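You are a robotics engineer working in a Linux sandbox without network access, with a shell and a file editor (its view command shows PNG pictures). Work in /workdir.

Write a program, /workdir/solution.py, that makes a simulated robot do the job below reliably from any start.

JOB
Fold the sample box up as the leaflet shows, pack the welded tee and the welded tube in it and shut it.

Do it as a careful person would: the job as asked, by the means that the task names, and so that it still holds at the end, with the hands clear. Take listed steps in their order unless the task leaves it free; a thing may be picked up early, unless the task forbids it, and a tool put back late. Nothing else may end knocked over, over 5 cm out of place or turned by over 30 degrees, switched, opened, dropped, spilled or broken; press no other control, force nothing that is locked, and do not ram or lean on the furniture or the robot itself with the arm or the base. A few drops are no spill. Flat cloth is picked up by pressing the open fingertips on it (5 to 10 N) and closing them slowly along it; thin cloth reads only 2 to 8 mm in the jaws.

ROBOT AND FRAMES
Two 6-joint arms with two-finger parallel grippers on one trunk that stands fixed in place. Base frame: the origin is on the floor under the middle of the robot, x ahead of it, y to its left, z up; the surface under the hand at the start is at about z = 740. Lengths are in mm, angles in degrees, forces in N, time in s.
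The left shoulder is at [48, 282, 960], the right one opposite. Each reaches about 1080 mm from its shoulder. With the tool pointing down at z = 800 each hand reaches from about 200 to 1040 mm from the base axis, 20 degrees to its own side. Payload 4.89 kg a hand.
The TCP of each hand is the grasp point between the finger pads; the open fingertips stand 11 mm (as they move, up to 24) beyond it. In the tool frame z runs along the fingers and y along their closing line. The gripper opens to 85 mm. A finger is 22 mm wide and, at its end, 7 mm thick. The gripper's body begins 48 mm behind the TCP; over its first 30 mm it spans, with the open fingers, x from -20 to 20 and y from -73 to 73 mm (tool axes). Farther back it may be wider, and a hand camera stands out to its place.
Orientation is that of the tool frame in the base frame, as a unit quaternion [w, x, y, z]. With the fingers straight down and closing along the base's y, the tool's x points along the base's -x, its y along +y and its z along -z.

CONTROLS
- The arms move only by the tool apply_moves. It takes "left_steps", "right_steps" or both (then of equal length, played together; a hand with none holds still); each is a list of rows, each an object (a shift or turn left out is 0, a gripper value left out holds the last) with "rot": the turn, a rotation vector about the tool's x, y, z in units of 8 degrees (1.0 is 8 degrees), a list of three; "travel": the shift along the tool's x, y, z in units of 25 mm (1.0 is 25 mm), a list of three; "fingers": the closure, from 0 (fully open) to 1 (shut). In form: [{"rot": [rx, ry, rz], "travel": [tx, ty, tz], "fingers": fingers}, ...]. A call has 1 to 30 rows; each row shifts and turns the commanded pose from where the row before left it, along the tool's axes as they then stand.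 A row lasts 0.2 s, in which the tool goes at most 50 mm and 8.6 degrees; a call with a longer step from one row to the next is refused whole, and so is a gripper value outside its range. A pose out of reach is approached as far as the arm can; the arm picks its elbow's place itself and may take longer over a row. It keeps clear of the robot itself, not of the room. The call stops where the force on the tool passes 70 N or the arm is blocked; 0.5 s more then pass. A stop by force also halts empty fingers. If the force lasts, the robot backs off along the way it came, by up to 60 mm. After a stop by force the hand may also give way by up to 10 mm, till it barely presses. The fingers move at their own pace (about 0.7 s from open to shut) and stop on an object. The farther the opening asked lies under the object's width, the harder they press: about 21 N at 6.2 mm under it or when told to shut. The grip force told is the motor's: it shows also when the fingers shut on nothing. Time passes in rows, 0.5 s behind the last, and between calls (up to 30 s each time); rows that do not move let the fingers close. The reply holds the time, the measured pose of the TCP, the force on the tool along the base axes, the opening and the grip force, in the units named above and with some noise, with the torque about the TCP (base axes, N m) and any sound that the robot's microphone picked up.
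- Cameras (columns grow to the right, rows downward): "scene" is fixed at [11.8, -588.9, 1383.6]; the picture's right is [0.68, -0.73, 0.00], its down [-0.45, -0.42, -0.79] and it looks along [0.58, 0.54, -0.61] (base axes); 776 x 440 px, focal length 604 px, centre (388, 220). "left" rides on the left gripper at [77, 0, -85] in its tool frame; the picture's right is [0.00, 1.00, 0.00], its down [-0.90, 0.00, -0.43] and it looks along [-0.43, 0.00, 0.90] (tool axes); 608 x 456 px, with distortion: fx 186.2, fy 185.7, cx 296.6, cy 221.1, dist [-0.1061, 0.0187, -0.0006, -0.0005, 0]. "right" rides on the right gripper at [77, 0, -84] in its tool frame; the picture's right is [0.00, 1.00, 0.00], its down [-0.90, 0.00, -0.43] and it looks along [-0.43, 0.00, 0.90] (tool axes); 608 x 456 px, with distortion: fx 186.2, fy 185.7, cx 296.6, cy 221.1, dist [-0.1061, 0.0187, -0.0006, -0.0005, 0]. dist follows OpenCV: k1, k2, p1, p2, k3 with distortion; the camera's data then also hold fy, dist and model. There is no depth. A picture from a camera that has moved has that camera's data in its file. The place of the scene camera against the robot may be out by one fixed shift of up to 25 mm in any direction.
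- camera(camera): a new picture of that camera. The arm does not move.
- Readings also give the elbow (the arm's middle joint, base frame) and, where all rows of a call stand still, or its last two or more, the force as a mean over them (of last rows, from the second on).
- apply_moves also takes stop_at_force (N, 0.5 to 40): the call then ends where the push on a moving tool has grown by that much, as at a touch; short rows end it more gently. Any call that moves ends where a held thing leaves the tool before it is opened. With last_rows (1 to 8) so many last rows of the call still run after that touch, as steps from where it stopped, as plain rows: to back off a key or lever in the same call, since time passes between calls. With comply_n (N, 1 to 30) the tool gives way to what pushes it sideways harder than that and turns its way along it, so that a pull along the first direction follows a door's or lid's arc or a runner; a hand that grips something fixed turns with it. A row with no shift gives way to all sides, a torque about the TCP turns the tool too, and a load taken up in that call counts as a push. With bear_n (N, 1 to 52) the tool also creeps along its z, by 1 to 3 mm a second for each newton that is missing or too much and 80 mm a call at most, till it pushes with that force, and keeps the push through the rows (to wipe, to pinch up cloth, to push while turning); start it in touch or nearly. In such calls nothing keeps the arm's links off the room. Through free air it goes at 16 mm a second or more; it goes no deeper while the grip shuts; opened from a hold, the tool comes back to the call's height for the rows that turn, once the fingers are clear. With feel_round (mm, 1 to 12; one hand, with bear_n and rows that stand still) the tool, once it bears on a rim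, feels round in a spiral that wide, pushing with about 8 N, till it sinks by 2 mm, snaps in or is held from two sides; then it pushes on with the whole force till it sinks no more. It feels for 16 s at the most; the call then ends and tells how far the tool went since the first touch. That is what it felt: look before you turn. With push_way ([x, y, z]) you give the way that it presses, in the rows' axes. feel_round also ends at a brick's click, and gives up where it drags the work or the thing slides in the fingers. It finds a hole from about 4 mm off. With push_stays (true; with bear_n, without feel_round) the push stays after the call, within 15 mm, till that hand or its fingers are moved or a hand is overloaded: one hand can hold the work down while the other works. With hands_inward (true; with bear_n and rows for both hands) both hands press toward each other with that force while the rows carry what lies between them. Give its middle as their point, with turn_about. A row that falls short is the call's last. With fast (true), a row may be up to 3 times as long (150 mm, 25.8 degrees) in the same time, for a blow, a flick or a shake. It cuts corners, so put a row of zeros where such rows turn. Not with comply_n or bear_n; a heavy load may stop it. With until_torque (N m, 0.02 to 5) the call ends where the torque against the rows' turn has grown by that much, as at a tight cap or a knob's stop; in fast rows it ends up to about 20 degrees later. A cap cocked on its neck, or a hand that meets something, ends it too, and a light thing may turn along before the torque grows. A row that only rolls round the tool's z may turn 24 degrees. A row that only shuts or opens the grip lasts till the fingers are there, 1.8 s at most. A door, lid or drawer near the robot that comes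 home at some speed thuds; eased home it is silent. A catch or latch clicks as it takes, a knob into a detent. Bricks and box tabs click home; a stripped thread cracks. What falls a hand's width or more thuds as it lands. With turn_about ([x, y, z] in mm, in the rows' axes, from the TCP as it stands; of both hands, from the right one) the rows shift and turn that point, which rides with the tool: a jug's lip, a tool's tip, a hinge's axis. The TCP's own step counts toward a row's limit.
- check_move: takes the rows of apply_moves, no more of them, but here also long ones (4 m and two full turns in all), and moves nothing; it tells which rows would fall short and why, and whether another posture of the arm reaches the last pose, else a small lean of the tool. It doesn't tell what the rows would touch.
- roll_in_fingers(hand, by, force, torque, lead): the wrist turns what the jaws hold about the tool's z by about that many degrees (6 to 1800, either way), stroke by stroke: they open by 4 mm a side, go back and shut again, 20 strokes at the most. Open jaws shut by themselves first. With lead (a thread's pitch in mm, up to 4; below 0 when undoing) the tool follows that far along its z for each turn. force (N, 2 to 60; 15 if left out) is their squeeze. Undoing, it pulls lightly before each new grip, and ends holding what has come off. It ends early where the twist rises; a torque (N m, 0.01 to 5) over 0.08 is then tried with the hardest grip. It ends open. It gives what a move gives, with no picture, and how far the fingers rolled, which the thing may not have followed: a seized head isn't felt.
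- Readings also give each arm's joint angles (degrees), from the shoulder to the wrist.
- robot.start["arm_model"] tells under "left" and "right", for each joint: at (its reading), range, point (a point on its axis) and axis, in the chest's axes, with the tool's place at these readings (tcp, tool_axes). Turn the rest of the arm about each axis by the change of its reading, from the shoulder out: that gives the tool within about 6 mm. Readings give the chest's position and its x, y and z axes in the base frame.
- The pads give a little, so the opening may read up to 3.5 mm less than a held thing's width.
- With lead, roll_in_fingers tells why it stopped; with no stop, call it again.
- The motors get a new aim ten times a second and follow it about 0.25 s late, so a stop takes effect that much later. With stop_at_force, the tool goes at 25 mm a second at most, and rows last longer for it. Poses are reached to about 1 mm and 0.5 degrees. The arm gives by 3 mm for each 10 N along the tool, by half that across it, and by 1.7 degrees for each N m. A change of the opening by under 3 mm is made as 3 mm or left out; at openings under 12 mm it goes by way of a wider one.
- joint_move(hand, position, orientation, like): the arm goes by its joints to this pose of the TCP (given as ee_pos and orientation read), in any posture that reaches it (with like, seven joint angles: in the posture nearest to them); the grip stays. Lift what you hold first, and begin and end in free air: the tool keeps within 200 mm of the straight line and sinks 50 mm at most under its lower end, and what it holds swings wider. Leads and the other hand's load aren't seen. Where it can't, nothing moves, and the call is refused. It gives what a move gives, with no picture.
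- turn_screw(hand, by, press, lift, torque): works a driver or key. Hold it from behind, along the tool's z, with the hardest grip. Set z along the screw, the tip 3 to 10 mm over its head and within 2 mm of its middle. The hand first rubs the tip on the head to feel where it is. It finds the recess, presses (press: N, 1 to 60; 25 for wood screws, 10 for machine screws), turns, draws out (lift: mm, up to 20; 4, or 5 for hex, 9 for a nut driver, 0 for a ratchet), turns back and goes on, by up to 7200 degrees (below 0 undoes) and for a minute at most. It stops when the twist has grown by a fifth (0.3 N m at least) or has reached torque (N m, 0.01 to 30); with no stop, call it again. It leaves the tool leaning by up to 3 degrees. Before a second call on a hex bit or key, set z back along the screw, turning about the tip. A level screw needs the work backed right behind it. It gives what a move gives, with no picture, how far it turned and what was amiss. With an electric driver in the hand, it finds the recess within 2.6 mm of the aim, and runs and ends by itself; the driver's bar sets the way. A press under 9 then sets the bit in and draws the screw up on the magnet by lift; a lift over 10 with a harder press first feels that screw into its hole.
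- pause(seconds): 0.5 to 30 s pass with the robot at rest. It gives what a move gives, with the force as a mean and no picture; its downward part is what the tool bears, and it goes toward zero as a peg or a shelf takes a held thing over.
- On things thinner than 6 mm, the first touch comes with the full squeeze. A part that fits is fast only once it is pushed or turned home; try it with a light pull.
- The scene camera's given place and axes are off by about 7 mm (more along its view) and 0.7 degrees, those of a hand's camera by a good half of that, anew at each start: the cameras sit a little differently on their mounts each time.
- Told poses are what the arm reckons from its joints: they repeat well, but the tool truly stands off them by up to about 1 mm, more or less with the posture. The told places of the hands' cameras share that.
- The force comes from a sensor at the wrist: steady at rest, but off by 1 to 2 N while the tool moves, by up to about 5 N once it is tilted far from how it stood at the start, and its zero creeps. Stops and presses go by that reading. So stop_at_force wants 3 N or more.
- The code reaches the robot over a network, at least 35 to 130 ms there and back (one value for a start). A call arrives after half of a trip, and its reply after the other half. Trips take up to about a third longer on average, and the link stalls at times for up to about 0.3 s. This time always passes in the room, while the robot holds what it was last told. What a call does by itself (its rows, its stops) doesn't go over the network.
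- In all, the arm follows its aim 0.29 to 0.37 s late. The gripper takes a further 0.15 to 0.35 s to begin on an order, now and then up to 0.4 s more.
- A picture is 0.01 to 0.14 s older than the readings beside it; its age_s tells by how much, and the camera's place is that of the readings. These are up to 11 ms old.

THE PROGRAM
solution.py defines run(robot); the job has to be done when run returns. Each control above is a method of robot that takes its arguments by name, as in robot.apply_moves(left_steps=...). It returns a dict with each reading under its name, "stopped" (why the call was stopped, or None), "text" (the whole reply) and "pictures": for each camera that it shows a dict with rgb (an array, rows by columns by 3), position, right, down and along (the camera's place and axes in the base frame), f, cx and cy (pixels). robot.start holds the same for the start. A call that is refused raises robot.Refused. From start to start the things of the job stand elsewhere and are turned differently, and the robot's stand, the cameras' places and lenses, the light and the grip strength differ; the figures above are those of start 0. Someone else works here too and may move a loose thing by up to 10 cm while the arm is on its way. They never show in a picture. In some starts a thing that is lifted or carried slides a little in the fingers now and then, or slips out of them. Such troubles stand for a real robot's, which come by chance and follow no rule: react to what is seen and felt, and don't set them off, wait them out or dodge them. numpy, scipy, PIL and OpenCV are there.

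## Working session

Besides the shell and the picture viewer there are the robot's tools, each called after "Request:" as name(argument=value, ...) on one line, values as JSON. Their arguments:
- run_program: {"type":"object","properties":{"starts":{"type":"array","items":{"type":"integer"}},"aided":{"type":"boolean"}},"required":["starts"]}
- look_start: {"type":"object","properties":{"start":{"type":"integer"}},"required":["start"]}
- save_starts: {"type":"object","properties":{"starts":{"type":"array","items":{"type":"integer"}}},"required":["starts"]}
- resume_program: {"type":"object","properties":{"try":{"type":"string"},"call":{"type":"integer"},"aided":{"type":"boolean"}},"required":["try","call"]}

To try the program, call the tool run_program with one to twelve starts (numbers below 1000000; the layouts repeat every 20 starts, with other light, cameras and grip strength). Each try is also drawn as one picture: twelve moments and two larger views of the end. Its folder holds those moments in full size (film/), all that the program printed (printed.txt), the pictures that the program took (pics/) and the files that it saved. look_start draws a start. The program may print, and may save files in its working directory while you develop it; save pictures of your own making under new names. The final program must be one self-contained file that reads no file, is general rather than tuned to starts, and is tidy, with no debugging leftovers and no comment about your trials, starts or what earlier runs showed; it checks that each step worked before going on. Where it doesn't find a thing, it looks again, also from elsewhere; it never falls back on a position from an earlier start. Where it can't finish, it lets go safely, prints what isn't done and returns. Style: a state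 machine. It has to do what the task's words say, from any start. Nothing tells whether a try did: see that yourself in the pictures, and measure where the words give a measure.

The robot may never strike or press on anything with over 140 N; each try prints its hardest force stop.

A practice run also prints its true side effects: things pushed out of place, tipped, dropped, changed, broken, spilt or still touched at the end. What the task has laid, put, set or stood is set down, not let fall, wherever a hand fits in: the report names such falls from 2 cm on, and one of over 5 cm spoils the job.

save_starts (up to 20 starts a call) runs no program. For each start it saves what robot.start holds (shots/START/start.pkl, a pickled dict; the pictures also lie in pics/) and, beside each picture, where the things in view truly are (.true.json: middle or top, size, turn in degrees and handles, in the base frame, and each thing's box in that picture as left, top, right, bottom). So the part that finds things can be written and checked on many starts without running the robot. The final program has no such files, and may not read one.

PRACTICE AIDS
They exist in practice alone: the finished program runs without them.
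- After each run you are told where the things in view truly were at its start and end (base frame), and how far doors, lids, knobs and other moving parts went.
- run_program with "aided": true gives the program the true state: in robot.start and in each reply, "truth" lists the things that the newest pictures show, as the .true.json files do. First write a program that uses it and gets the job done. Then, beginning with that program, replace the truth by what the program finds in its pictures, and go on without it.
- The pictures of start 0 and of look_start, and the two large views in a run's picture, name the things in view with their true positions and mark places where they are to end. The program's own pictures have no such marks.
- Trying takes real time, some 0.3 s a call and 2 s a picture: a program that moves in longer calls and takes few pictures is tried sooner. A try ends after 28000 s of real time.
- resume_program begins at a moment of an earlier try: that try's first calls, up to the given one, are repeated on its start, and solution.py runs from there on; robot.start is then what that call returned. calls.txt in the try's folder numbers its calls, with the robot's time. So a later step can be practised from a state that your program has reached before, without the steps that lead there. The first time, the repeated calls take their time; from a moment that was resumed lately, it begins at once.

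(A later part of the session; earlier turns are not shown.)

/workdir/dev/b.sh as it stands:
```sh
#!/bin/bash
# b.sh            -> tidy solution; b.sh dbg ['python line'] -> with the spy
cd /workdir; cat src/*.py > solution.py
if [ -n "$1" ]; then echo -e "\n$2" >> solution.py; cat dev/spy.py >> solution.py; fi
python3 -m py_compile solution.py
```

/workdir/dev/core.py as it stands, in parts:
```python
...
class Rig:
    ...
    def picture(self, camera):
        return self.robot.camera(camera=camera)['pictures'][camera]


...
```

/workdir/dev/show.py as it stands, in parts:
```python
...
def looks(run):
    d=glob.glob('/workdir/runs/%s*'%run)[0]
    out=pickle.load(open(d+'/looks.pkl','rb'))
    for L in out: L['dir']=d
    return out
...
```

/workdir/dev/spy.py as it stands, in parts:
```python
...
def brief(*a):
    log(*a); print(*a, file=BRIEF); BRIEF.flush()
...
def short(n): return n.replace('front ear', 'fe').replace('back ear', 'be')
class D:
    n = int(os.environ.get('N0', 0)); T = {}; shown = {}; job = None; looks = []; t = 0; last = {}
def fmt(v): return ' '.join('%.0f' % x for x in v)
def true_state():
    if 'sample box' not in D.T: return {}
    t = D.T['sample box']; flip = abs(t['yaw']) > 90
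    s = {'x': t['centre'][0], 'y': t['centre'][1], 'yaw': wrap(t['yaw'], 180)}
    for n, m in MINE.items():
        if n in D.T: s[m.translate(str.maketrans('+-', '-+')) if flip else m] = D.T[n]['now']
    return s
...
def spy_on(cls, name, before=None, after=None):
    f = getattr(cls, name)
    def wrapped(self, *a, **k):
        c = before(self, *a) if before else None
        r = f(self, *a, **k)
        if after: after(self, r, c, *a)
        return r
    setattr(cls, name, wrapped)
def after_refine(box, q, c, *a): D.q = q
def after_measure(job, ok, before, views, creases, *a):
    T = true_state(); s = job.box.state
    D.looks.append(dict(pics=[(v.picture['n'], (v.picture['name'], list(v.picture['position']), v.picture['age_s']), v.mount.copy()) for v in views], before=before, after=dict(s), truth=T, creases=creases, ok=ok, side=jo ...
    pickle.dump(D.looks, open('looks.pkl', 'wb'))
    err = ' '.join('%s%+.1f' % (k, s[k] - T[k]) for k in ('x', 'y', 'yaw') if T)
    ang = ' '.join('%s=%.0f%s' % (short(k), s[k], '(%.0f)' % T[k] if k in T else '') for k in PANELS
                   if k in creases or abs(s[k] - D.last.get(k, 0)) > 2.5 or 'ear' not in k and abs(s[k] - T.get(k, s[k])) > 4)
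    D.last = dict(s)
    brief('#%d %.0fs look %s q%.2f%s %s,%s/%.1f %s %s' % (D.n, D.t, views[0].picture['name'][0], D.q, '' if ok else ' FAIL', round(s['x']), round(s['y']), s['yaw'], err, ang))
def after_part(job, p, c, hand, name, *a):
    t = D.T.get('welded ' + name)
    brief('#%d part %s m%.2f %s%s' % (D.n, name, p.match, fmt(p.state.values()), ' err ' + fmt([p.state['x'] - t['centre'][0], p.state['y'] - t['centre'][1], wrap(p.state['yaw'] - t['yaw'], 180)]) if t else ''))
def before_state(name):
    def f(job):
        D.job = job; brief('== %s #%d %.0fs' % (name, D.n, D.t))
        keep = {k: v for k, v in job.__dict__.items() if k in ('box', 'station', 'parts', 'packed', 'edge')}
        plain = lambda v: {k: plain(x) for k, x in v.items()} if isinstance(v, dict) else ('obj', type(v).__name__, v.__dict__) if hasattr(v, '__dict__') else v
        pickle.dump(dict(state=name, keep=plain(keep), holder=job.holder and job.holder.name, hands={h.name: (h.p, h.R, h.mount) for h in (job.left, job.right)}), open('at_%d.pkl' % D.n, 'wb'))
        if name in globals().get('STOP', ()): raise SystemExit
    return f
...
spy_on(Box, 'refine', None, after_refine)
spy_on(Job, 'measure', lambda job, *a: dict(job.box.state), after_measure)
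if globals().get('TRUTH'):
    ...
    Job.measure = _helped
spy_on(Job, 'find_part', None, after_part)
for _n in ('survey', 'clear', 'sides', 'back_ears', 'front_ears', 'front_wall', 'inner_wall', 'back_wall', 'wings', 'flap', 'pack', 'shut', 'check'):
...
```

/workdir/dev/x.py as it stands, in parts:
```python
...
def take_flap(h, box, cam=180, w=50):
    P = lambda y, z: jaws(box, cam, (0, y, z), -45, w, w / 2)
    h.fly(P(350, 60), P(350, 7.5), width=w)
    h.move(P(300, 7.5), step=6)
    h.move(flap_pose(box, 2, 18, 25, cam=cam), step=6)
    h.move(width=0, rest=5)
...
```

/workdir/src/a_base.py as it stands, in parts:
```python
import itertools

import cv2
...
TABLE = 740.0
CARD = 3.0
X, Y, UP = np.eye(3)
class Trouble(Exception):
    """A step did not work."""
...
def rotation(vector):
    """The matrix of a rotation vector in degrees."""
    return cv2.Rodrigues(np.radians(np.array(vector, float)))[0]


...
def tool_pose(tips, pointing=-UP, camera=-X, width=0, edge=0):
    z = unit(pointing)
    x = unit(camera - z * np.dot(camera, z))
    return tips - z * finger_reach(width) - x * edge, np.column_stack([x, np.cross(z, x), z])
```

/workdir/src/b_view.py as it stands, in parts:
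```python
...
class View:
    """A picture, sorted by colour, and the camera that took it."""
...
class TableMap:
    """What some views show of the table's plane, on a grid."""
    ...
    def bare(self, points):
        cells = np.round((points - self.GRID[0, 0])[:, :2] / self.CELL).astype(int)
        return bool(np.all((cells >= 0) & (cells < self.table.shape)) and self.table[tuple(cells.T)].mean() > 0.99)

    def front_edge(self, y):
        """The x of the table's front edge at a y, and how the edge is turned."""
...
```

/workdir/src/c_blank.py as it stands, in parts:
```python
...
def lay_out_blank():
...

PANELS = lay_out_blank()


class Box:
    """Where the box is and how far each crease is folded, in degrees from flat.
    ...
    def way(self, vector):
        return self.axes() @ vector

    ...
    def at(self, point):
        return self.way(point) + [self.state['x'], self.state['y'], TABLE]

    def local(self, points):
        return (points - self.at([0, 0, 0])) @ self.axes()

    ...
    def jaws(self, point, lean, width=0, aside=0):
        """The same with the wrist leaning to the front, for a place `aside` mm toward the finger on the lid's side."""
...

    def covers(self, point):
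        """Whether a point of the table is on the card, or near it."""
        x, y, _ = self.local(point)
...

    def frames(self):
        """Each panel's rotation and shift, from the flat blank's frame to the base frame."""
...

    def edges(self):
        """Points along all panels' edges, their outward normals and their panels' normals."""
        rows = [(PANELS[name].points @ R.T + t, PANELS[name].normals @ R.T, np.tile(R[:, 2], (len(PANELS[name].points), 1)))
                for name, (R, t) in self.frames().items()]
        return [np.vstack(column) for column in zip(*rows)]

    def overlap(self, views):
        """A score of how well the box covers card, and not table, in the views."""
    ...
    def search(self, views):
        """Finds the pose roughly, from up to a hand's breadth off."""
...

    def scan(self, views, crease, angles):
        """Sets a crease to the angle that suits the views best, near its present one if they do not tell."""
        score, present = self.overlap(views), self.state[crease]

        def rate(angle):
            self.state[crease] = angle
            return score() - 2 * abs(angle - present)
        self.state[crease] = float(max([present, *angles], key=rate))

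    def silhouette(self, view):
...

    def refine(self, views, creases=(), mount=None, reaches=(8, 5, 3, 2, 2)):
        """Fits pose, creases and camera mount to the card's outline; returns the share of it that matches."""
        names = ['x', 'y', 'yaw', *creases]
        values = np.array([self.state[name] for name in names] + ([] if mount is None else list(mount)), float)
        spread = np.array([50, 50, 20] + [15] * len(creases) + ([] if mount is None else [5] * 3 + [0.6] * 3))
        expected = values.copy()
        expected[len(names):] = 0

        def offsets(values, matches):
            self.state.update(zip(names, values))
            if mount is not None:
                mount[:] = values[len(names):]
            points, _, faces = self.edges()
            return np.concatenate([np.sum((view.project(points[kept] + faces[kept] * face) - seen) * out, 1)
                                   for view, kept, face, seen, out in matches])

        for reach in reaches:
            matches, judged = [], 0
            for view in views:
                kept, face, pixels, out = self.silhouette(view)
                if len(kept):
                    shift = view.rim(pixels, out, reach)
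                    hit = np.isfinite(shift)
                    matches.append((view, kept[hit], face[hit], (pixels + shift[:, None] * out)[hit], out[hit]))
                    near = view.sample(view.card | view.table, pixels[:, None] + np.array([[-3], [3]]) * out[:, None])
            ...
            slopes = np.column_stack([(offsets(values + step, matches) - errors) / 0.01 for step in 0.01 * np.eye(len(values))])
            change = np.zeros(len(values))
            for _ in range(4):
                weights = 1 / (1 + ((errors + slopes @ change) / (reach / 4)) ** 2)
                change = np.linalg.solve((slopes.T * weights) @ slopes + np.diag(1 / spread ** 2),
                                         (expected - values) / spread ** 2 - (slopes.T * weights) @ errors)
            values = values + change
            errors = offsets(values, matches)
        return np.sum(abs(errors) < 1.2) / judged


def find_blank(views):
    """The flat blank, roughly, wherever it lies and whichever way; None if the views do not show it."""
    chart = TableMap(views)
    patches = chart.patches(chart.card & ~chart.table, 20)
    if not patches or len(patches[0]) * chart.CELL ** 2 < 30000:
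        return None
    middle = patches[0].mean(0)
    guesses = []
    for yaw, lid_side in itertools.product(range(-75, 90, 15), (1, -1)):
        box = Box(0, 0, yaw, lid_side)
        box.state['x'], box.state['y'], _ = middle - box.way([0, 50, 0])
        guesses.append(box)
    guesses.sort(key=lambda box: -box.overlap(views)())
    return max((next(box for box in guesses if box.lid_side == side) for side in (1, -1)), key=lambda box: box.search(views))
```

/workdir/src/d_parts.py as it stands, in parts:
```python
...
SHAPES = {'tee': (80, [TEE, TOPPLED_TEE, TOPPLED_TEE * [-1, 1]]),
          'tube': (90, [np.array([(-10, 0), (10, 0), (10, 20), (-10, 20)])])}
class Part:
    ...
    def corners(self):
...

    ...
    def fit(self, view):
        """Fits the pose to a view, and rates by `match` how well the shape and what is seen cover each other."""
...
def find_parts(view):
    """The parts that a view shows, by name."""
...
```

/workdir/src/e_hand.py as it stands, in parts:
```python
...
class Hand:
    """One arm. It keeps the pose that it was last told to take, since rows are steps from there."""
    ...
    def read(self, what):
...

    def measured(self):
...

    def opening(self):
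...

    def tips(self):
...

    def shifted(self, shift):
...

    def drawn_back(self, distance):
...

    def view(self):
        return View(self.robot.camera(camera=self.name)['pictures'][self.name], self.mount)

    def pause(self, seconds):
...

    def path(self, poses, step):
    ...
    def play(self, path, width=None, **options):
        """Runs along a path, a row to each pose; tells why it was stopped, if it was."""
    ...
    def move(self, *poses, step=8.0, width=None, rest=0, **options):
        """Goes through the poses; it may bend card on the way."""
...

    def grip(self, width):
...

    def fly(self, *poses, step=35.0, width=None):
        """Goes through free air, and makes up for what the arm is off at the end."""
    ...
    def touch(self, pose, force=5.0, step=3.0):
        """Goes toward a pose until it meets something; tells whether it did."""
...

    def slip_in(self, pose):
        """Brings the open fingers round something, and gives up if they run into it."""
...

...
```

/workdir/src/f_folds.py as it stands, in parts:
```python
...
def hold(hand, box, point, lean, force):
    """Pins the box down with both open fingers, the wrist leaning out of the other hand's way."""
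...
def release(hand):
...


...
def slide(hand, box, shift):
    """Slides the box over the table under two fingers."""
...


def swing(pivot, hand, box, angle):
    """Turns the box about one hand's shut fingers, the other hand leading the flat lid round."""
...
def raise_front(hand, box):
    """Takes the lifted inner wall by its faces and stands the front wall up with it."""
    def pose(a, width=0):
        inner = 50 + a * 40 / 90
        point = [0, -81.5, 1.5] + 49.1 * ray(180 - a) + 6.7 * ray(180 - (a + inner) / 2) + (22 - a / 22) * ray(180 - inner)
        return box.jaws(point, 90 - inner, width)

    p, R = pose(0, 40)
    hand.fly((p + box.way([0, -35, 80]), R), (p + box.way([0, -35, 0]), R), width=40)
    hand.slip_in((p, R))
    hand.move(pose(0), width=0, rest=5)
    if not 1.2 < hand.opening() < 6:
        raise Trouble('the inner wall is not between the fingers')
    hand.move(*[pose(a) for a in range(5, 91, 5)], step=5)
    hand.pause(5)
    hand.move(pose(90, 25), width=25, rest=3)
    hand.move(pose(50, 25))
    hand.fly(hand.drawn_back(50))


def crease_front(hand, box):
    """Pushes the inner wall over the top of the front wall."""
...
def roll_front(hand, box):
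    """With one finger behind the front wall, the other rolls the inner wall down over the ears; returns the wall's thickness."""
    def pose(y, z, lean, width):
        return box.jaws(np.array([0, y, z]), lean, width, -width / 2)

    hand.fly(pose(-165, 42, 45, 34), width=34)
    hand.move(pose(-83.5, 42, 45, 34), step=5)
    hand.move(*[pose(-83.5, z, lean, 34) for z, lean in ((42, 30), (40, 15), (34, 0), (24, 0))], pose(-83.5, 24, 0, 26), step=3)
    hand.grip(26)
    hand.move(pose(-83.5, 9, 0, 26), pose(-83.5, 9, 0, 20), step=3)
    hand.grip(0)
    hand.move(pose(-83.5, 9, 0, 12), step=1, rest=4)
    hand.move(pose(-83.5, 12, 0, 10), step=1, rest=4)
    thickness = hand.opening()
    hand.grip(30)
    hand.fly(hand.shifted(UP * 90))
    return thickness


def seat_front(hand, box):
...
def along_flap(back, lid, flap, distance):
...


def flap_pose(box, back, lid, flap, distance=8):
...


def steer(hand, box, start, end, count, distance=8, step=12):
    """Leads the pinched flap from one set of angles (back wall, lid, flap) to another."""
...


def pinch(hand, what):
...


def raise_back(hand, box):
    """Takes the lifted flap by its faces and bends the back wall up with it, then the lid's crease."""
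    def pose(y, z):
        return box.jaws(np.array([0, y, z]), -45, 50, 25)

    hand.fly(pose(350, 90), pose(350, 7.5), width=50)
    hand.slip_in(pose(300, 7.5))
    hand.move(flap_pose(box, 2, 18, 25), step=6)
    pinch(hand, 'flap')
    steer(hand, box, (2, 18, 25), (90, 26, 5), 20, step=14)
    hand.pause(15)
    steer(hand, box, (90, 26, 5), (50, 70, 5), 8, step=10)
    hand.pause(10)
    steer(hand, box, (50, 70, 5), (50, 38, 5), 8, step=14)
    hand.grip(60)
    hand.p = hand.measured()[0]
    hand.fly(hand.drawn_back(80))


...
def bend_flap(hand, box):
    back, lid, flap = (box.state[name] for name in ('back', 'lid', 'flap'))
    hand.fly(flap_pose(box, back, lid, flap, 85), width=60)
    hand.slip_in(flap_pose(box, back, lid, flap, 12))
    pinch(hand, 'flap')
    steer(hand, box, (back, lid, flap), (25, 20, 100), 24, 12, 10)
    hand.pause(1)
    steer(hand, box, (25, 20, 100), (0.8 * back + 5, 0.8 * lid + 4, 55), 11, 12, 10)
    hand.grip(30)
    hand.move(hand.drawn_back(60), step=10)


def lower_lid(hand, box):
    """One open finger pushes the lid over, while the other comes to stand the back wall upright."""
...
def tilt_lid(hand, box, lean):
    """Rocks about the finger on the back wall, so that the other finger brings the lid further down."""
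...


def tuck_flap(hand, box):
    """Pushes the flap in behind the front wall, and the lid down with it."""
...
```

View /workdir/tmp/m.png

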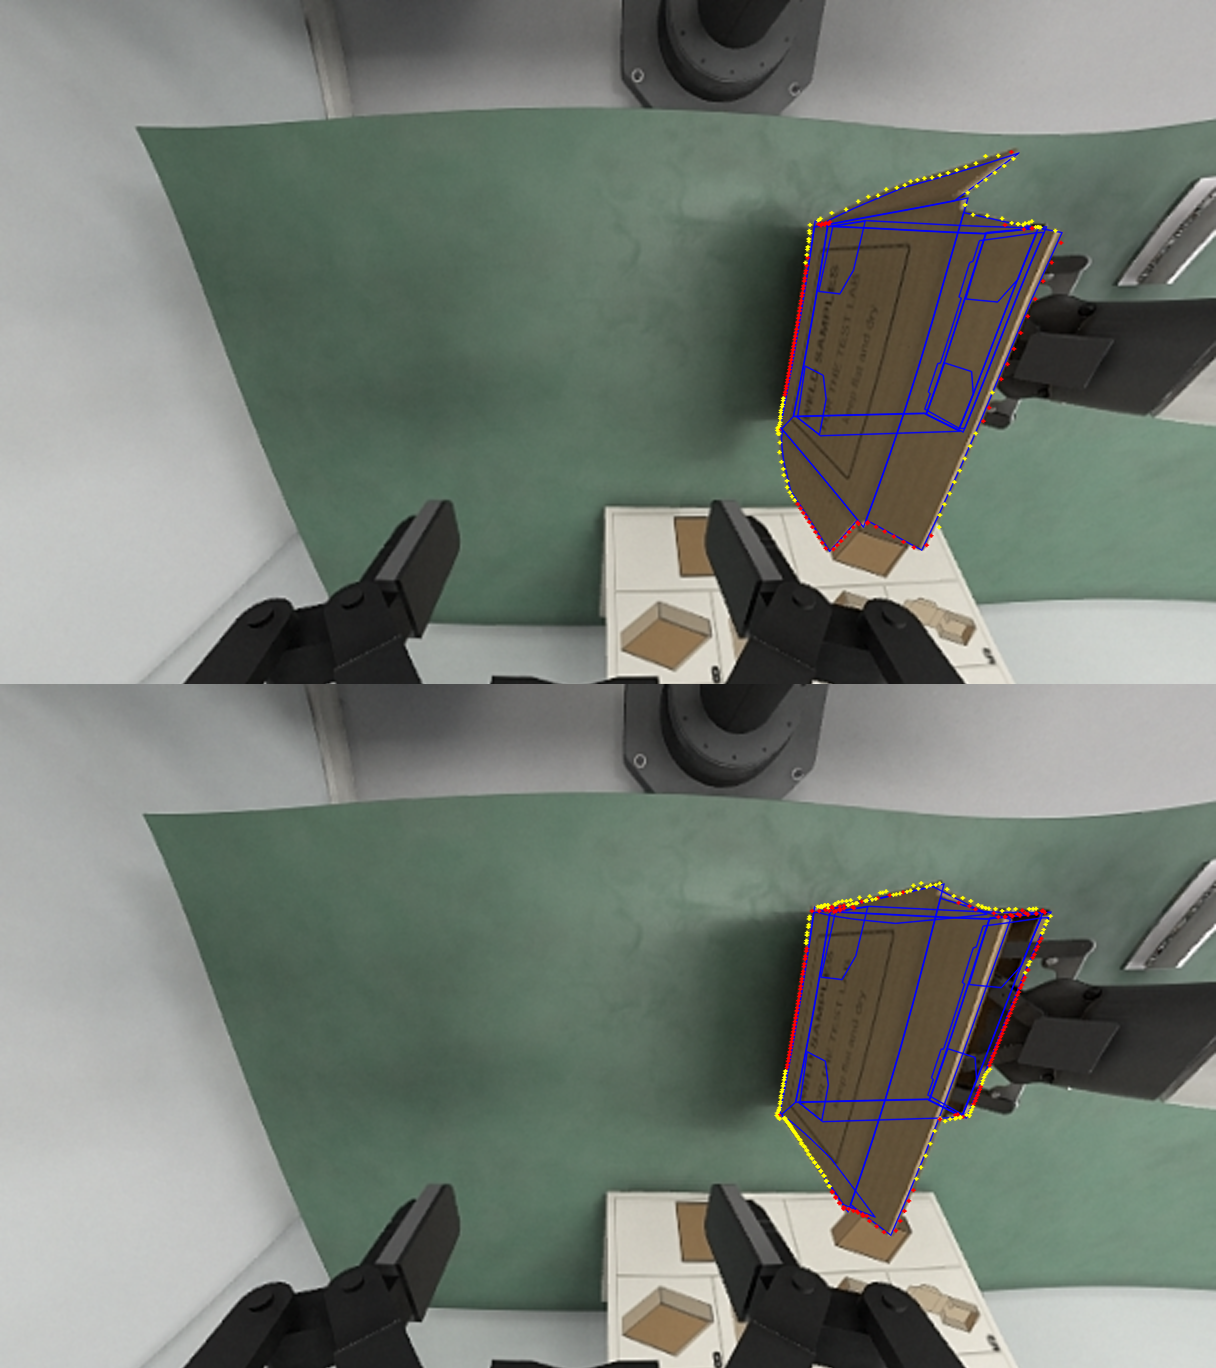

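```bash
cd /workdir; grep -h "squeeze_wing.grip" runs/046_start{14,2,4}/log.txt | cut -c1-120 | grep "=17"; cp -r src tmp/src_046
python3 - <<'E'
def sub(path, a, b):
    s=open(path).read(); assert s.count(a)==1, (path, a, s.count(a)); open(path,'w').write(s.replace(a,b))
sub('src/a_base.py','import itertools\n','''"""Folds the sample box up as its leaflet shows, packs the welded tee and the welded tube, and shuts it.

One hand works from the front wall's end of the blank and the other from the lid's end; as a rule one of them pins the
box down while the other bends a crease. A model of the blank, fitted to the hand cameras' pictures after each fold,
tells where the box is and how far its creases stand.
"""
import collections
import itertools
''')
sub('src/c_blank.py','''    def edges(self):''','''    def height(self, name):
        """How far a panel stands up from the table."""
        R, t = self.frames()[name]
        return np.max(PANELS[name].outline @ R[2] + t[2]) - TABLE

    def lid_angles(self):
        return self.state['back'], self.state['lid'], self.state['flap']

    def edges(self):''')
sub('src/c_blank.py','''    def scan(self, views, crease, angles):
        """Sets a crease to the angle that suits the views best, near its present one if they do not tell."""
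        score, present = self.overlap(views), self.state[crease]

        def rate(angle):
            self.state[crease] = angle
            return score() - 2 * abs(angle - present)
        self.state[crease] = float(max([present, *angles], key=rate))
''','''    def scan(self, views, crease):
        """Sets a crease to the angle that suits the views best, near its present one if they do not tell."""
        score, present = self.overlap(views), self.state[crease]

        def rate(angle):
            self.state[crease] = angle
            return score() - 2 * abs(angle - present)
        self.state[crease] = float(max([present, *range(-48 if 'ear' in crease else 0, 112, 3)], key=rate))
''')
sub('src/c_blank.py','''    def refine(self, views, creases=(), mount=None, reaches=(8, 5, 3, 2, 2)):
        """Fits pose, creases and camera mount to the card's outline; returns the share of it that matches."""
        names = ['x', 'y', 'yaw', *creases]
        values = np.array([self.state[name] for name in names] + ([] if mount is None else list(mount)), float)
        spread = np.array([50, 50, 20] + [15] * len(creases) + ([] if mount is None else [5] * 3 + [0.6] * 3))
''','''    def refine(self, views, names, mount=None):
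        """Fits these values of the state, and a camera's mount, to the card's outline; returns the share that matches."""
        values = np.array([self.state[name] for name in names] + ([] if mount is None else list(mount)), float)
        spread = np.array([15] * len(names) + ([] if mount is None else [5] * 3 + [0.6] * 3))
''')
sub('src/c_blank.py','for reach in reaches:','for reach in (8, 5, 3, 2, 2):')
sub('src/c_blank.py','''        return np.sum(abs(errors) < 1.2) / judged
''','''        return np.sum(abs(errors) < 1.2) / judged

    def measure(self, views, creases, may_move):
        """Fits the box to new views, from where it was and else from further off; tells whether it matches them."""
        before, fits = dict(self.state), []
        for lost in (False, True):
            self.state = dict(before)
            if lost and may_move:
                self.search(views)
            for crease in list(creases) * (1 + lost):
                self.scan(views, crease)
            fits.append((self.refine(views, (*POSE * may_move, *creases)), self.state))
            if fits[-1][0] > 0.85:
                break
        match, state = max(fits, key=lambda fit: fit[0])
        self.state = state if match > 0.6 else before
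        return match > 0.6
''')
sub('src/c_blank.py','''PANELS = lay_out_blank()
''','''PANELS = lay_out_blank()
POSE = ('x', 'y', 'yaw')
''')
sub('src/e_hand.py','''    def view(self):''','''    def reaches(self, point):
        return np.linalg.norm(point[:2] - [60, 420 * self.side]) < 860

    def view(self):''')
s=open('src/e_hand.py').read()
s+='''
    def retreat(self):
        """Sets down what it carries, lets go, and draws back and up, from wherever it is."""
        self.pause(0.5)
        self.p, self.R = self.measured()
        if self.carrying and self.opening() > 1.2:
            self.play(self.path([self.shifted(UP * (TABLE + 2 - self.tips()[2]))], 3), stop_at_force=4)
        self.carrying = False
        if self.opening() < 45:
            self.grip(self.opening() + 14)
        if self.tips()[2] < TABLE + 250:
            self.move(self.drawn_back(50))
            self.p = self.measured()[0]
            self.fly(self.shifted(UP * np.clip(TABLE + 170 - self.tips()[2], 10, 120)))
'''
open('src/e_hand.py','w').write(s)

sub('src/f_folds.py','''    p, R = pose(0, 40)
    hand.fly((p + box.way([0, -35, 80]), R), (p + box.way([0, -35, 0]), R), width=40)
    hand.slip_in((p, R))
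    hand.move(pose(0), width=0, rest=5)
    if not 1.2 < hand.opening() < 6:
        raise Trouble('the inner wall is not between the fingers')
    hand.move(*[pose(a) for a in range(5, 91, 5)], step=5)
''','''    start = box.state['front'] if box.state['front'] > 10 else 0
    p, R = pose(start, 40)
    hand.fly((p + box.way([0, -35, 80]), R), (p + box.way([0, -35, 0]), R), width=40)
    hand.slip_in((p, R))
    hand.move(pose(start), width=0, rest=5)
    if not 1.2 < hand.opening() < 6:
        raise Trouble('the inner wall is not between the fingers')
    hand.move(*[pose(a) for a in np.linspace(start, 90, 19)[1:]], step=5)
''')
sub('src/f_folds.py','''rolls the inner wall down over the ears; returns the wall's thickness."""''','''rolls the inner wall down over the ears."""''')
sub('src/f_folds.py','''    thickness = hand.opening()
    hand.grip(30)
    hand.fly(hand.shifted(UP * 90))
    return thickness
''','''    thickness = hand.opening()
    hand.grip(30)
    hand.fly(hand.shifted(UP * 90))
    if not 6.5 < thickness < 11.5:
        raise Trouble(f'the rolled front wall is {thickness:.0f} mm thick')
''')
sub('src/f_folds.py','''def raise_back(hand, box):
    """Takes the lifted flap by its faces and bends the back wall up with it, then the lid's crease."""
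    def pose(y, z):
        return box.jaws(np.array([0, y, z]), -45, 50, 25)

    hand.fly(pose(350, 90), pose(350, 7.5), width=50)
    hand.slip_in(pose(300, 7.5))
    hand.move(flap_pose(box, 2, 18, 25), step=6)
    pinch(hand, 'flap')
    steer(hand, box, (2, 18, 25), (90, 26, 5), 20, step=14)
''','''def take_flap(hand, box, distance):
    """Pinches the flap, which has to be off the table; returns the angles that back wall, lid and flap then have."""
    back, lid, flap = box.lid_angles()
    if back + lid + flap < 45:
        _, y, z = along_flap(back, lid, flap, 40)
        p, R = box.jaws(np.array([0, y + 28, max(z - 22, 7.5)]), -45, 50, 25)
        hand.fly((p + UP * 85, R), (p, R), width=50)
        hand.slip_in((p - box.way(50 * Y), R))
        back, lid = back + 2, max(lid, 18 - back)
        flap = 45 - back - lid
        hand.move(flap_pose(box, back, lid, flap, distance), step=6)
    else:
        hand.fly(flap_pose(box, back, lid, flap, 85), width=60)
        hand.slip_in(flap_pose(box, back, lid, flap, distance))
    pinch(hand, 'flap')
    return back, lid, flap


def raise_back(hand, box):
    """Bends the back wall up by the flap, and then the lid's crease."""
    steer(hand, box, take_flap(hand, box, 8), (90, 26, 5), 20, step=14)
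''')
sub('src/f_folds.py','''    back, lid, flap = (box.state[name] for name in ('back', 'lid', 'flap'))
    hand.fly(flap_pose(box, back, lid, flap, 85), width=60)
    hand.slip_in(flap_pose(box, back, lid, flap, 12))
    pinch(hand, 'flap')
''','''    back, lid, flap = take_flap(hand, box, 12)
''')
sub('src/f_folds.py','''    hand.grip(0)
    hand.pause(10)
    hand.grip(36)
    hand.move(pose(30, 8, 36), step=6)
    hand.move(pose(30, 8, 36, 235), step=15)
''','''    thickness = hand.grip(0)
    hand.pause(10)
    hand.grip(36)
    hand.move(pose(30, 8, 36), step=6)
    hand.move(pose(30, 8, 36, 235), step=15)
    if not 4.5 < thickness < 14:
        raise Trouble('wing and lid were not both between the fingers')
''')
s=open('src/f_folds.py').read()
s+='''

def shut_lid(front, back, box):
    """Brings the lid over from behind, tucks the flap in from the front, and presses the lid home."""
    def above_lid(z):
        return box.jaws(np.array([0, -55, z]), 20)

    hold(front, box, np.array([0, -78.5, 52]), 45, 20)
    lower_lid(back, box)
    front.move(front.shifted(UP * 10), step=2)
    front.p = front.measured()[0]
    tilt_lid(back, box, 40)
    tuck_flap(front, box)
    tilt_lid(back, box, 22)
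    front.move(front.shifted(box.way(-30 * Y)), step=4)
    front.fly(front.shifted(UP * 50), above_lid(100))
    back.fly(back.drawn_back(100))
    if front.touch(above_lid(50), force=12) and box.local(front.tips())[2] > 58:
        raise Trouble('the lid does not go down')
    front.pause(10)
    front.move(above_lid(70), step=3)
'''
open('src/f_folds.py','w').write(s)
E
cat > src/g_job.py <<'E'


# ---------------------------------------------------------------------------------------------- the job

class Job:
    """The states of the job. Each looks, does what is left of its step, checks it, and returns the next state."""

    def __init__(self, robot):
        self.robot = robot
        self.left, self.right = Hand(robot, 'left'), Hand(robot, 'right')
        self.front = self.back = None   # the hands again, by the end of the box that they work from
        self.holder = None              # the hand that pins the box down
        self.box = None
        self.station = None             # the place on the table where the box is folded
        self.unsure = ()                # the creases that the last fold may have changed
        self.parts = {}

    # ---- looking

    def lid_raised(self):
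        return self.box.height('flap') > 80

    def go_to_post(self, hand, y=150, z=170):
        """Takes a hand to where it looks at the box from its own end, above all that stands on the table."""
        if hand is self.back and self.lid_raised():
            y, z = y + 150, 260
        p, R = self.station.pose([35, y if hand is self.back else -y, z], width=85)
        if np.linalg.norm(p - hand.p) > 3:
            top = max(p[2], hand.p[2])
            hand.fly(hand.shifted(UP * (top - hand.p[2])), (np.array([*p[:2], top]), R), (p, R), width=85)

    def look(self, *hands):
        """Measures the box anew. A raised lid hides it from behind, but a pinned box stays where it is."""
        for y, z in ((150, 170), (110, 250), (220, 250)):
            for hand in hands:
                self.go_to_post(hand, y, z)
            views = [hand.view() for hand in hands]
            if self.box.measure(views, self.unsure, may_move=not (self.holder and self.lid_raised())):
                return views[0]
        raise Trouble('the box does not look as it should')

    def note_parts(self, view, least=0.85):
        seen = {name: part for name, part in find_parts(view).items() if part.match > least}
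        self.parts.update(seen)
        return seen

    def find_part(self, hand, name):
        """Looks for a part where it was last seen or held, then from around there."""
        last = self.station.local(self.parts[name].middle())
        for shift in ((0, 0, 130), (-40, -90, 190), (40, 90, 190)):
            x, y, z = last + shift
            p, R = self.station.pose([np.clip(x, -30, 70), min(y, -10) if self.lid_raised() else y, z], width=85)
            top = max(p[2], hand.p[2])
            hand.fly(hand.shifted(UP * (top - hand.p[2])), (np.array([*p[:2], top]), R), (p, R), width=85)
            seen = find_parts(hand.view())
            if name in seen:
                self.parts[name] = seen[name]
                return seen[name]
        raise Trouble(f'the {name} is not to be seen')

    def calibrate(self, hand):
        """Learns how a hand's camera sits, from pictures of the flat blank from several sides; returns some of them."""
        middle, views = self.box.at([0, 60, 0]), []
        for bearing, x, y in ((0, 30, 110), (-70, -10, 0), (70, -10, 0), (0, 30, -30)):
            camera = rotation(UP * bearing * hand.side) @ -X
            hand.fly(tool_pose(middle + [x, y * hand.side, 170], camera=camera, width=85))
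            views.append(hand.view())
        hand.fly(tool_pose(np.array([middle[0] + 30, 350 * hand.side, TABLE + 260]), width=85))
        hand.mount[:] = 0
        self.box.search(views)
        if self.box.refine(views, POSE, hand.mount) < 0.9:
            hand.mount[:] = 0
            raise Trouble('the pictures of the blank do not agree')
        return [views[0], views[3], hand.view()]

    # ---- keeping the box still

    def place(self):
        """Brings the box to the station: squarely to the table first, so that it stays clear of the leaflet."""
        box, station = self.box, self.station
        strict = min(box.state['side+'], box.state['side-']) < 60
        shift, angle = station.at([0, 0, 0]) - box.at([0, 0, 0]), station.state['yaw'] - box.state['yaw']
        if abs(angle) > (3 if strict else 8) and box.height('flap') < 8:
            self.go_to_post(self.back, 260)
            swing(self.front, self.back, box, angle)
            box.state['yaw'] += angle
            self.go_to_post(self.back)
        elif abs(shift[0]) > (5 if strict else 20) or abs(shift[1]) > (20 if strict else 35):
            self.go_to_post(self.back, 250, 260)
            slide(self.front, box, shift)
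            box.state.update(x=station.state['x'], y=station.state['y'])
        else:
            return False
        return True

    def get_ready(self):
        """Parks any part that lies in the way, and has the box at the station."""
        self.unpin()
        for _ in range(14):
            self.note_parts(self.look(self.front))
            if not (self.park_a_part() or self.place()):
                return
        raise Trouble('the box does not get to its place')

    def pin(self, holder, point, force=40):
        """Has one hand hold the box down at the station, and the other look at it."""
        self.get_ready()
        worker = self.back if holder is self.front else self.front
        if holder is self.back:
            self.look(holder)
        self.go_to_post(worker)
        aim = self.box.at(point)
        hold(holder, self.box, np.array(point, float), 30 if holder is self.front else -30, force)
        self.holder = holder
        self.look(worker)
        if np.linalg.norm(self.box.at(point) - aim) > 8:
            raise Trouble('the box was not where the fingers came down')

    def unpin(self):
        if self.holder:
            release(self.holder)
            self.go_to_post(self.holder)
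            self.holder = None

    def fold(self, hand, expected, action, *arguments):
        """Works on some creases, which should come to about the expected angles, and measures them."""
        self.unsure = tuple(expected)
        action(hand, self.box, *arguments)
        self.box.state.update(expected)
        self.look(hand)

    def require(self, crease, low, high=120):
        if not low <= self.box.state[crease] <= high:
            raise Trouble(f'the crease of the {crease.rstrip("+-")} stands at {self.box.state[crease]:.0f} degrees')

    def lift(self, hand, panel, expected, *arguments):
        """Gets a panel's edge far enough off the table for a finger to pass under it."""
        if self.box.height(panel) < 15:
            self.fold(hand, expected, scoop, *arguments)
        if self.box.height(panel) < 13:
            raise Trouble(f'the edge of the {panel.rstrip("+-")} did not come off the table')

    # ---- moving the parts

    def pick(self, hand, name):
        """Takes a part across its middle and lifts it a little; returns how far above its base it is held."""
        part = self.find_part(hand, name)
        along = rotation(UP * part.state['yaw'])[:, 0]
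        camera = along * np.sign(along @ [-1, 0.5 * np.sign(part.state['y']), 0])
        depth = 8 if self.box.covers(part.middle()) else 6

        def pose(z):
            return tool_pose(part.middle() + UP * z, camera=camera)

        hand.fly(pose(110), pose(40), width=56)
        if hand.touch(pose(depth), step=5):
            raise Trouble(f'the fingers came down on something at the {name}')
        if not 1.2 < hand.grip(0) < 42:
            raise Trouble(f'the {name} is not between the fingers')
        hand.carrying = True
        hand.move(pose(depth + 26))
        return depth

    def carry(self, hand, name, route, landing):
        """Takes the held part along a route and sets it down by touch."""
        try:
            hand.move(*route, step=16)
            if not hand.touch(landing, force=4):
                raise Trouble(f'the {name} found nothing to stand on')
        finally:
            self.parts[name].state.update(x=hand.p[0], y=hand.p[1])
        hand.carrying = False
        hand.grip(hand.opening() + 14)
        hand.fly(hand.shifted(UP * 110))

    def in_the_way(self, points):
        """Whether any of these points is where the blank or the hands have to go, or on the lid's side."""
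        x, y, _ = self.station.local(points).T
        if np.any((y > -210) | (abs(x) < 28) & (y > -295)):
            return True
        x, y, _ = self.box.local(points).T
        return bool(np.any((abs(x) < 165) & (y > -210)))

    def free_spot(self, hand):
        """A bare place on the table beyond the front end, within a hand's reach; else the middle of the blank."""
        self.go_to_post(self.front, 280)
        chart = TableMap([self.front.view()])
        around = np.array([[x, y, 0] for x in range(-54, 55, 6) for y in range(-36, 37, 6)])
        for y, x in itertools.product(range(-260, -500, -15), (90, -90, 60, -60, 0, 130)):
            spot = self.station.at([x, y, 0])
            if hand.reaches(spot) and chart.bare(spot + around) and not self.in_the_way(spot + around):
                return spot
        if hand is self.front:
            raise Trouble('there is no room to park a part')
        return self.box.at([0, 0, 0])

    def park_a_part(self):
        """Moves one part out of the way of the folding; tells whether there was one to move."""
        names = [name for name, part in self.parts.items() if self.in_the_way(part.corners().reshape(-1, 3))]
        if not names or self.box.state['front'] > 80:
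            return False
        name = min(names, key=lambda name: self.station.local(self.parts[name].middle())[1])
        hand, other = (self.front, self.back)[::1 if self.front.reaches(self.parts[name].middle()) else -1]
        self.go_to_post(self.back, 330 if hand is self.back else 560, 260)
        spot = self.free_spot(hand)
        if other is self.front:
            self.go_to_post(other, 560, 260)
        depth = self.pick(hand, name)
        inward = np.array([min(hand.p[0], self.station.state['x'] + 90), *hand.p[1:]])
        above = self.station.pose(self.station.local(spot) + UP * (depth + 26))
        self.carry(hand, name, [(inward, hand.R), (inward, above[1]), above], (above[0] - UP * 34, above[1]))
        self.go_to_post(hand, 330, 260)
        self.find_part(self.front, name)
        return True

    def is_packed(self, name):
        x, y, _ = self.box.local(self.parts[name].corners().reshape(-1, 3)).T
        return abs(x).max() < 95 and abs(y).max() < 82

    def back_off(self):
        """Frees both hands after a setback, the one that holds the box last."""
        for hand in sorted((self.left, self.right), key=lambda hand: hand is self.holder):
            try:
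                hand.retreat()
            except (Trouble, self.robot.Refused) as trouble:
                print(f'While drawing back: {trouble}.')
        self.holder = None

    # ---- the states

    def survey(self):
        hands = self.left, self.right
        for hand in hands:
            hand.fly(hand.shifted(UP * max(TABLE + 320 - hand.p[2], 0)), width=85)
        for x, y in ((500, 300), (420, 160), (560, 450)):
            for hand in hands:
                hand.fly(tool_pose(np.array([x, y * hand.side, TABLE + 300]), width=85))
            views = [hand.view() for hand in hands]
            self.box = find_blank(views + [View(self.robot.camera(camera='scene')['pictures']['scene'], np.zeros(6))])
            if self.box:
                break
        else:
            raise Trouble('the blank is not to be seen')
        for hand in hands:
            hand.fly(tool_pose(np.array([500, 350 * hand.side, TABLE + 300]), width=85))
        views += self.calibrate(self.left) + self.calibrate(self.right)
        lid_side = self.box.lid_side
        self.front, self.back = hands[::-lid_side]
        y = np.clip(self.box.state['y'] * lid_side, -30, 0) * lid_side
        edge, yaw = TableMap(views).front_edge(y)
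        self.station = Box(edge + 162, y, yaw, lid_side)
        self.parts = {part.name: part for part in sorted((part for view in views for part in find_parts(view).values()),
                                                         key=lambda part: part.match)}
        for y, hand in itertools.product((300, 520), hands):
            if len(self.parts) < len(SHAPES):
                self.go_to_post(hand, y)
                self.note_parts(hand.view(), 0.65)
        if len(self.parts) < len(SHAPES):
            raise Trouble('the tee and the tube are not both to be seen')
        return 'clear'

    def clear(self):
        self.get_ready()
        return 'sides'

    def sides(self):
        for s, mark in ((-1, '-'), (1, '+')):
            side = 'side' + mark
            if not 78 < self.box.state[side] < 112:
                self.pin(self.front, [-13 * s, -35, CARD])
                self.lift(self.back, side, {side: 22}, np.array([140 * s, 10, 0]), s * X, 49, 32, Y)
                self.fold(self.back, {side: 94, 'front ear' + mark: -38, 'back ear' + mark: -38}, bend_side, s)
                self.require(side, 78, 112)
        return 'back_ears'

    def ears(self, hand, end, sy):
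        for s, mark in ((1, '+'), (-1, '-')):
            ear = f'{end} ear{mark}'
            if self.box.state[ear] < 60:
                self.fold(hand, {ear: 84, 'side' + mark: 86}, bend_ear, s, sy)
                self.require(ear, 60)
                self.box.state[ear] = 84

    def back_ears(self):
        self.pin(self.front, [0, -5, CARD], 20)
        self.ears(self.back, 'back', 1)
        return 'front_ears'

    def front_ears(self):
        self.pin(self.back, [0, 25, CARD])
        self.ears(self.front, 'front', -1)
        return 'front_wall'

    def front_wall(self):
        if not self.holder:
            self.pin(self.back, [0, 25, CARD])
        if self.box.state['front'] < 38:
            self.lift(self.front, 'inner', {'top': 14, 'inner': 8}, np.array([0, -184, 0]), -Y, 51, 37)
            self.fold(self.front, {'front': 50, 'top': 16, 'inner': 2}, raise_front)
            self.require('front', 38)
        return 'inner_wall'

    def inner_wall(self):
        if not self.holder:
            self.pin(self.back, [0, 25, CARD])
        locked = {'front': 89.5, 'top': 88, 'inner': 91.5}
        crease_front(self.front, self.box)
        roll_front(self.front, self.box)
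        self.fold(self.front, locked, seat_front)
        self.require('front', 80)
        if self.box.height('inner') > 62:
            raise Trouble('the inner wall has come up again')
        self.box.state.update(locked | dict.fromkeys(('side+', 'side-', 'front ear+', 'front ear-'), 89.5))
        self.unsure = ()
        return 'back_wall'

    def back_wall(self):
        self.pin(self.front, [0, -30, CARD])
        self.lift(self.back, 'flap', {'lid': 6, 'flap': 11}, np.array([0, 323.6, 0]), Y, 193, 104)
        self.fold(self.back, {'back': 48, 'lid': 36, 'flap': 5}, raise_back)
        self.require('back', 30)
        self.require('lid', 20)
        return 'wings'

    def wings(self):
        if not self.holder:
            self.pin(self.front, [0, -30, CARD])
        for s, wing in ((-1, 'wing-'), (1, 'wing+')):
            if self.box.state[wing] < 35:
                self.fold(self.back, self.lid_as_is() | {wing: 58}, twist_wing, s)
                self.require(wing, 35)
                self.box.state[wing] = 58
            if self.box.state[wing] < 80:
                self.fold(self.back, self.lid_as_is() | {wing: 103}, squeeze_wing, s)
                self.require(wing, 60, 150)
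                self.box.state[wing] = 103
        return 'flap'

    def lid_as_is(self):
        return {crease: self.box.state[crease] for crease in ('back', 'lid', 'flap')}

    def flap(self):
        if not self.holder:
            self.pin(self.front, [0, -30, CARD])
        if self.box.state['flap'] < 35:
            self.fold(self.back, {'back': 36, 'lid': 30, 'flap': 53}, bend_flap)
        self.unpin()
        self.unsure = 'back', 'lid', 'flap', 'wing+', 'wing-'
        self.look(self.front, self.back)
        self.require('flap', 35)
        if min(self.box.state['wing+'], self.box.state['wing-']) < 80:
            return 'wings'
        self.box.state.update({'wing+': 103, 'wing-': 103})
        self.unsure = 'back', 'lid', 'flap'
        return 'pack'

    def pack(self):
        hand, box = self.front, self.box
        for name, other in (('tee', 'tube'), ('tube', 'tee')):
            self.get_ready()
            self.find_part(hand, name)
            if not self.is_packed(name):
                y = -25 if self.is_packed(other) and box.local(self.parts[other].middle())[1] > 0 else 28
                depth = self.pick(hand, name)
                route = [box.pose([0, -150, depth + 26]), box.pose([0, -135, depth + 64]), box.pose([0, y, depth + 64])]
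                self.carry(hand, name, route, box.pose([0, y, depth - 5]))
        self.look(hand)
        for name in self.parts:
            self.find_part(hand, name)
            if not self.is_packed(name):
                raise Trouble(f'the {name} is not in the box')
        return 'shut'

    def is_shut(self):
        return self.box.state['back'] > 80 and self.box.height('lid') < 58

    def shut(self):
        self.get_ready()
        self.look(self.front, self.back)
        if not self.is_shut():
            shut_lid(self.front, self.back, self.box)
            self.box.state.update(back=88, lid=94, flap=86)
            self.look(self.front, self.back)
        if not self.is_shut():
            raise Trouble('the lid does not stay down')
        return 'done'
E
cat > src/h_run.py <<'E'


STATES = {
    'survey': 'find the blank and the parts',
    'clear': 'make room for the folding',
    'sides': 'stand the side walls up',
    'back_ears': 'turn the back ears in',
    'front_ears': 'turn the front ears in',
    'front_wall': 'stand the front wall up',
    'inner_wall': 'roll the inner wall over and lock it',
    'back_wall': 'stand the back wall and the lid up',
    'wings': "bend the lid's wings in",
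    'flap': "bend the lid's flap in",
    'pack': 'pack the tee and the tube',
    'shut': 'shut the lid',
}
TRIES = 6


def run(robot):
    job, state, visits = Job(robot), 'survey', collections.Counter()
    while state != 'done' and visits[state] < TRIES:
        visits[state] += 1
        try:
            state = getattr(job, state)()
        except (Trouble, robot.Refused) as trouble:
            print(f'Could not {STATES[state]}: {trouble}.')
            job.back_off()
    if state == 'done':
        print('The box is folded, packed and shut.')
    else:
        job.back_off()
        print('Not done: ' + '; '.join(list(STATES.values())[list(STATES).index(state):]) + '.')
E
python3 - <<'E'
s=open('/workdir/dev/spy.py').read()
a=s.index('def after_measure'); b=s.index('def after_part')
s=s[:a]+'''def after_measure(box, ok, before, views, creases, *a):
    T = true_state(); s = box.state
    D.looks.append(dict(pics=[(v.picture['n'], (v.picture['name'], list(v.picture['position']), v.picture['age_s']), v.mount.copy()) for v in views], before=before, after=dict(s), truth=T, creases=creases, ok=ok, side=box.lid_side, held=bool(D.job.holder)))
    pickle.dump(D.looks, open('looks.pkl', 'wb'))
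    err = ' '.join('%s%+.1f' % (k, s[k] - T[k]) for k in ('x', 'y', 'yaw') if T)
    ang = ' '.join('%s=%.0f%s' % (short(k), s[k], '(%.0f)' % T[k] if k in T else '') for k in PANELS
                   if k in creases or 'ear' not in k and abs(s[k] - T.get(k, s[k])) > 7)
    brief('#%d %.0fs look %s q%.2f%s %s,%s/%.1f %s %s' % (D.n, D.t, ''.join('F' if v.picture['name'] == D.job.front.name else 'B' for v in views), max(D.qs), '' if ok else ' FAIL', round(s['x']), round(s['y']), s['yaw'], err, ang))
def before_measure(box, *a):
    D.qs = []; return dict(box.state)
'''+s[b:]
s=s.replace("def after_refine(box, q, c, *a): D.q = q","def after_refine(box, q, c, *a): D.q = q; D.qs.append(q)").replace("last = {}","last = {}; qs = []")
a=s.index("spy_on(Job, 'measure'"); b=s.index("spy_on(Job, 'find_part'")
s=s[:a]+"spy_on(Box, 'measure', before_measure, after_measure)\n"+s[b:]
s=s.replace("'packed', 'edge')","'unsure')")
s=s.replace("if name in globals().get('STOP', ()): raise SystemExit","D.visits = getattr(D, 'visits', []) + [name]\n        if name in globals().get('STOP', ()) or D.visits.count(name) > globals().get('LIMIT', 9): raise SystemExit")
open('/workdir/dev/spy.py','w').write(s)
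E
dev/b.sh dbg "LIMIT=3"; cat dev/dry.py | head -70
```

```text
#304 749s squeeze_wing.grip r tip -77 119 143 F -2 0 2 w6 oF -1 -0 39 | lid=40 wing-=172 @572,-3,741/-177/0 
#327 816s squeeze_wing.grip r tip 78 127 141 F 2 2 1 w6 oF -2 -1 39 | lid=38 flap=5 wing+=172 
#271 708s squeeze_wing.grip l tip -79 120 140 F -3 2 3 w5 oF -3 1 39 | lid=44 wing-=172 
#294 776s squeeze_wing.grip l tip 78 142 133 F 2 1 0 w6 oF -3 0 39 | lid=41 wing+=172 
#300 732s squeeze_wing.grip l tip -78 127 141 F -2 -1 -0 w5 oF 0 0 40 | lid=37 wing-=172 be-=86 be+=86 
#323 797s squeeze_wing.grip l tip 78 149 132 F 1 2 1 w6 oF -1 0 39 | lid=35 wing+=172 
"""Kinematic dry run of the folds: joint limits and clearances for a box place."""
import sys; sys.path.insert(0, '/workdir/dev')
from off import *
import arm, off
class Dry:
    def __init__(self, edge):
        self.q = {h: arm.ARMS[h].q0.copy() for h in arm.ARMS}; self.w = {h: 85. for h in self.q}
        self.P = {h: arm.ARMS[h].fk(self.q[h]) for h in self.q}; self.stat = {}; self.tag = ''; self.edge = edge
        self.start = self.reply(); self.cl = {h: self.cloud(h) for h in self.q}
    def cloud(self, h): return arm.ARMS[h].cloud(self.q[h], self.w[h])
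    def reply(self, stopped=None):
        r = {'stopped': stopped}
        for h, (p, R) in self.P.items():
            r[h + '_ee_pos'] = p; r[h + '_orientation'] = np.roll(Rotation.from_matrix(R).as_quat(), 1); r[h + '_gripper_width'] = max(3, self.w[h])
        return r
    def pause(self, seconds): return self.reply()
    def note(self, k, v):
        if v < self.stat.get(k, (1e9,))[0]: self.stat[k] = (v, self.tag)
    def apply_moves(self, **kw):
        h = 'left' if 'left_steps' in kw else 'right'; rows = kw[h + '_steps']; A = arm.ARMS[h]
        if 'stop_at_force' in kw: rows = rows[:-max(1, int(5.5 / (25 * np.linalg.norm(rows[0]['travel']))))]
        for i, r in enumerate(rows):
            p, R = self.P[h]; self.P[h] = p + R @ r['travel'] * 25, R @ rotation(np.array(r['rot']) * 8)
            if 'fingers' in r: self.w[h] = 85 * (1 - r['fingers'])
            if i % 3 and i < len(rows) - 1: continue
            q = A.ik(*self.P[h], self.q[h])
            if q is None: self.note(h[0] + 'reach', -1); continue
            self.q[h] = q; d = np.degrees(q)
            self.note(h[0] + 'elb', 155 - abs(d[2])); self.note(h[0] + 'str', abs(d[2])); self.note(h[0] + 'j6', 175 - abs(d[5])); self.note('lim', A.margin(q))
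            a, g = self.cl[h] = self.cloud(h); o = np.vstack(self.cl['left' if h == 'right' else 'right']); m = np.vstack([a, g])
            self.note('arms', arm.gap(m[::2], o[::2])); self.note('table', (a[:, 2] - a[:, 3]).min() - 740)
            low = m[m[:, 2] - m[:, 3] < 1005]
            self.note('leaf', ((self.edge + 360 - low[:, 0]) * 0.906 + (low[:, 2] - 740) * 0.423 - low[:, 3]).min())
        return self.reply('force' if 'stop_at_force' in kw else None)
def study(edge, cy, yaw=0):
    r = Dry(edge); B, F = Hand(r, 'left'), Hand(r, 'right'); box = Box(edge + 165, cy, yaw, 1)
    def do(f, h, *a):
        r.tag = f.__name__ + str([x for x in a if isinstance(x, int)][:2])
        try: f(h, *a)
        except Trouble as e: print(r.tag, e)
    def wait(h, y, z=170): r.tag = 'wait%d' % y; h.fly(box.pose([35, y, z], width=85), width=85)
    wait(F, -230); wait(B, 150)
    for s in (-1, 1):
        do(hold, F, box, np.array([-13. * s, -35, 3]), 30, 40); do(scoop, B, box, np.array([140 * s, 10, 0]), s * X, 49, 32, Y)
        wait(B, 150); do(bend_side, B, box, s); wait(B, 150); do(release, F)
    do(hold, F, box, np.array([0., -5, 3]), 30, 20)
    for s in (1, -1): do(bend_ear, B, box, s, 1)
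    wait(B, 150); do(release, F); wait(F, -230)
    do(hold, B, box, np.array([0., 25, 3]), -30, 40)
    for s in (1, -1): do(bend_ear, F, box, s, -1)
    wait(F, -200); do(scoop, F, box, np.array([0, -184, 0]), -Y, 51, 37); wait(F, -200)
    for f in (raise_front, crease_front, roll_front, seat_front): do(f, F, box)
    wait(F, -200); do(release, B); wait(B, 250)
    do(hold, F, box, np.array([0., -30, 3]), 30, 40); do(scoop, B, box, np.array([0, 323.6, 0]), Y, 193, 104); wait(B, 250)
    do(raise_back, B, box); box.state.update(back=48, lid=39, flap=5)
    for s in (-1, 1): do(twist_wing, B, box, s); do(squeeze_wing, B, box, s)
    do(bend_flap, B, box); box.state.update(back=43, lid=33, flap=54)
    wait(B, 250, 280); do(release, F); do(hold, F, box, np.array([0, -78.5, 52]), 45, 20)
    do(lower_lid, B, box); do(tilt_lid, B, box, 40); do(tuck_flap, F, box); do(tilt_lid, B, box, 22)
    return r.stat
if __name__ == '__main__':
    for edge, cy in eval(sys.argv[1]):
        st = study(edge, cy)
        print(edge, cy, ' '.join('%s=%.0f(%s)' % (k, v, t) for k, (v, t) in sorted(st.items()) if v < 25), flush=True)
```

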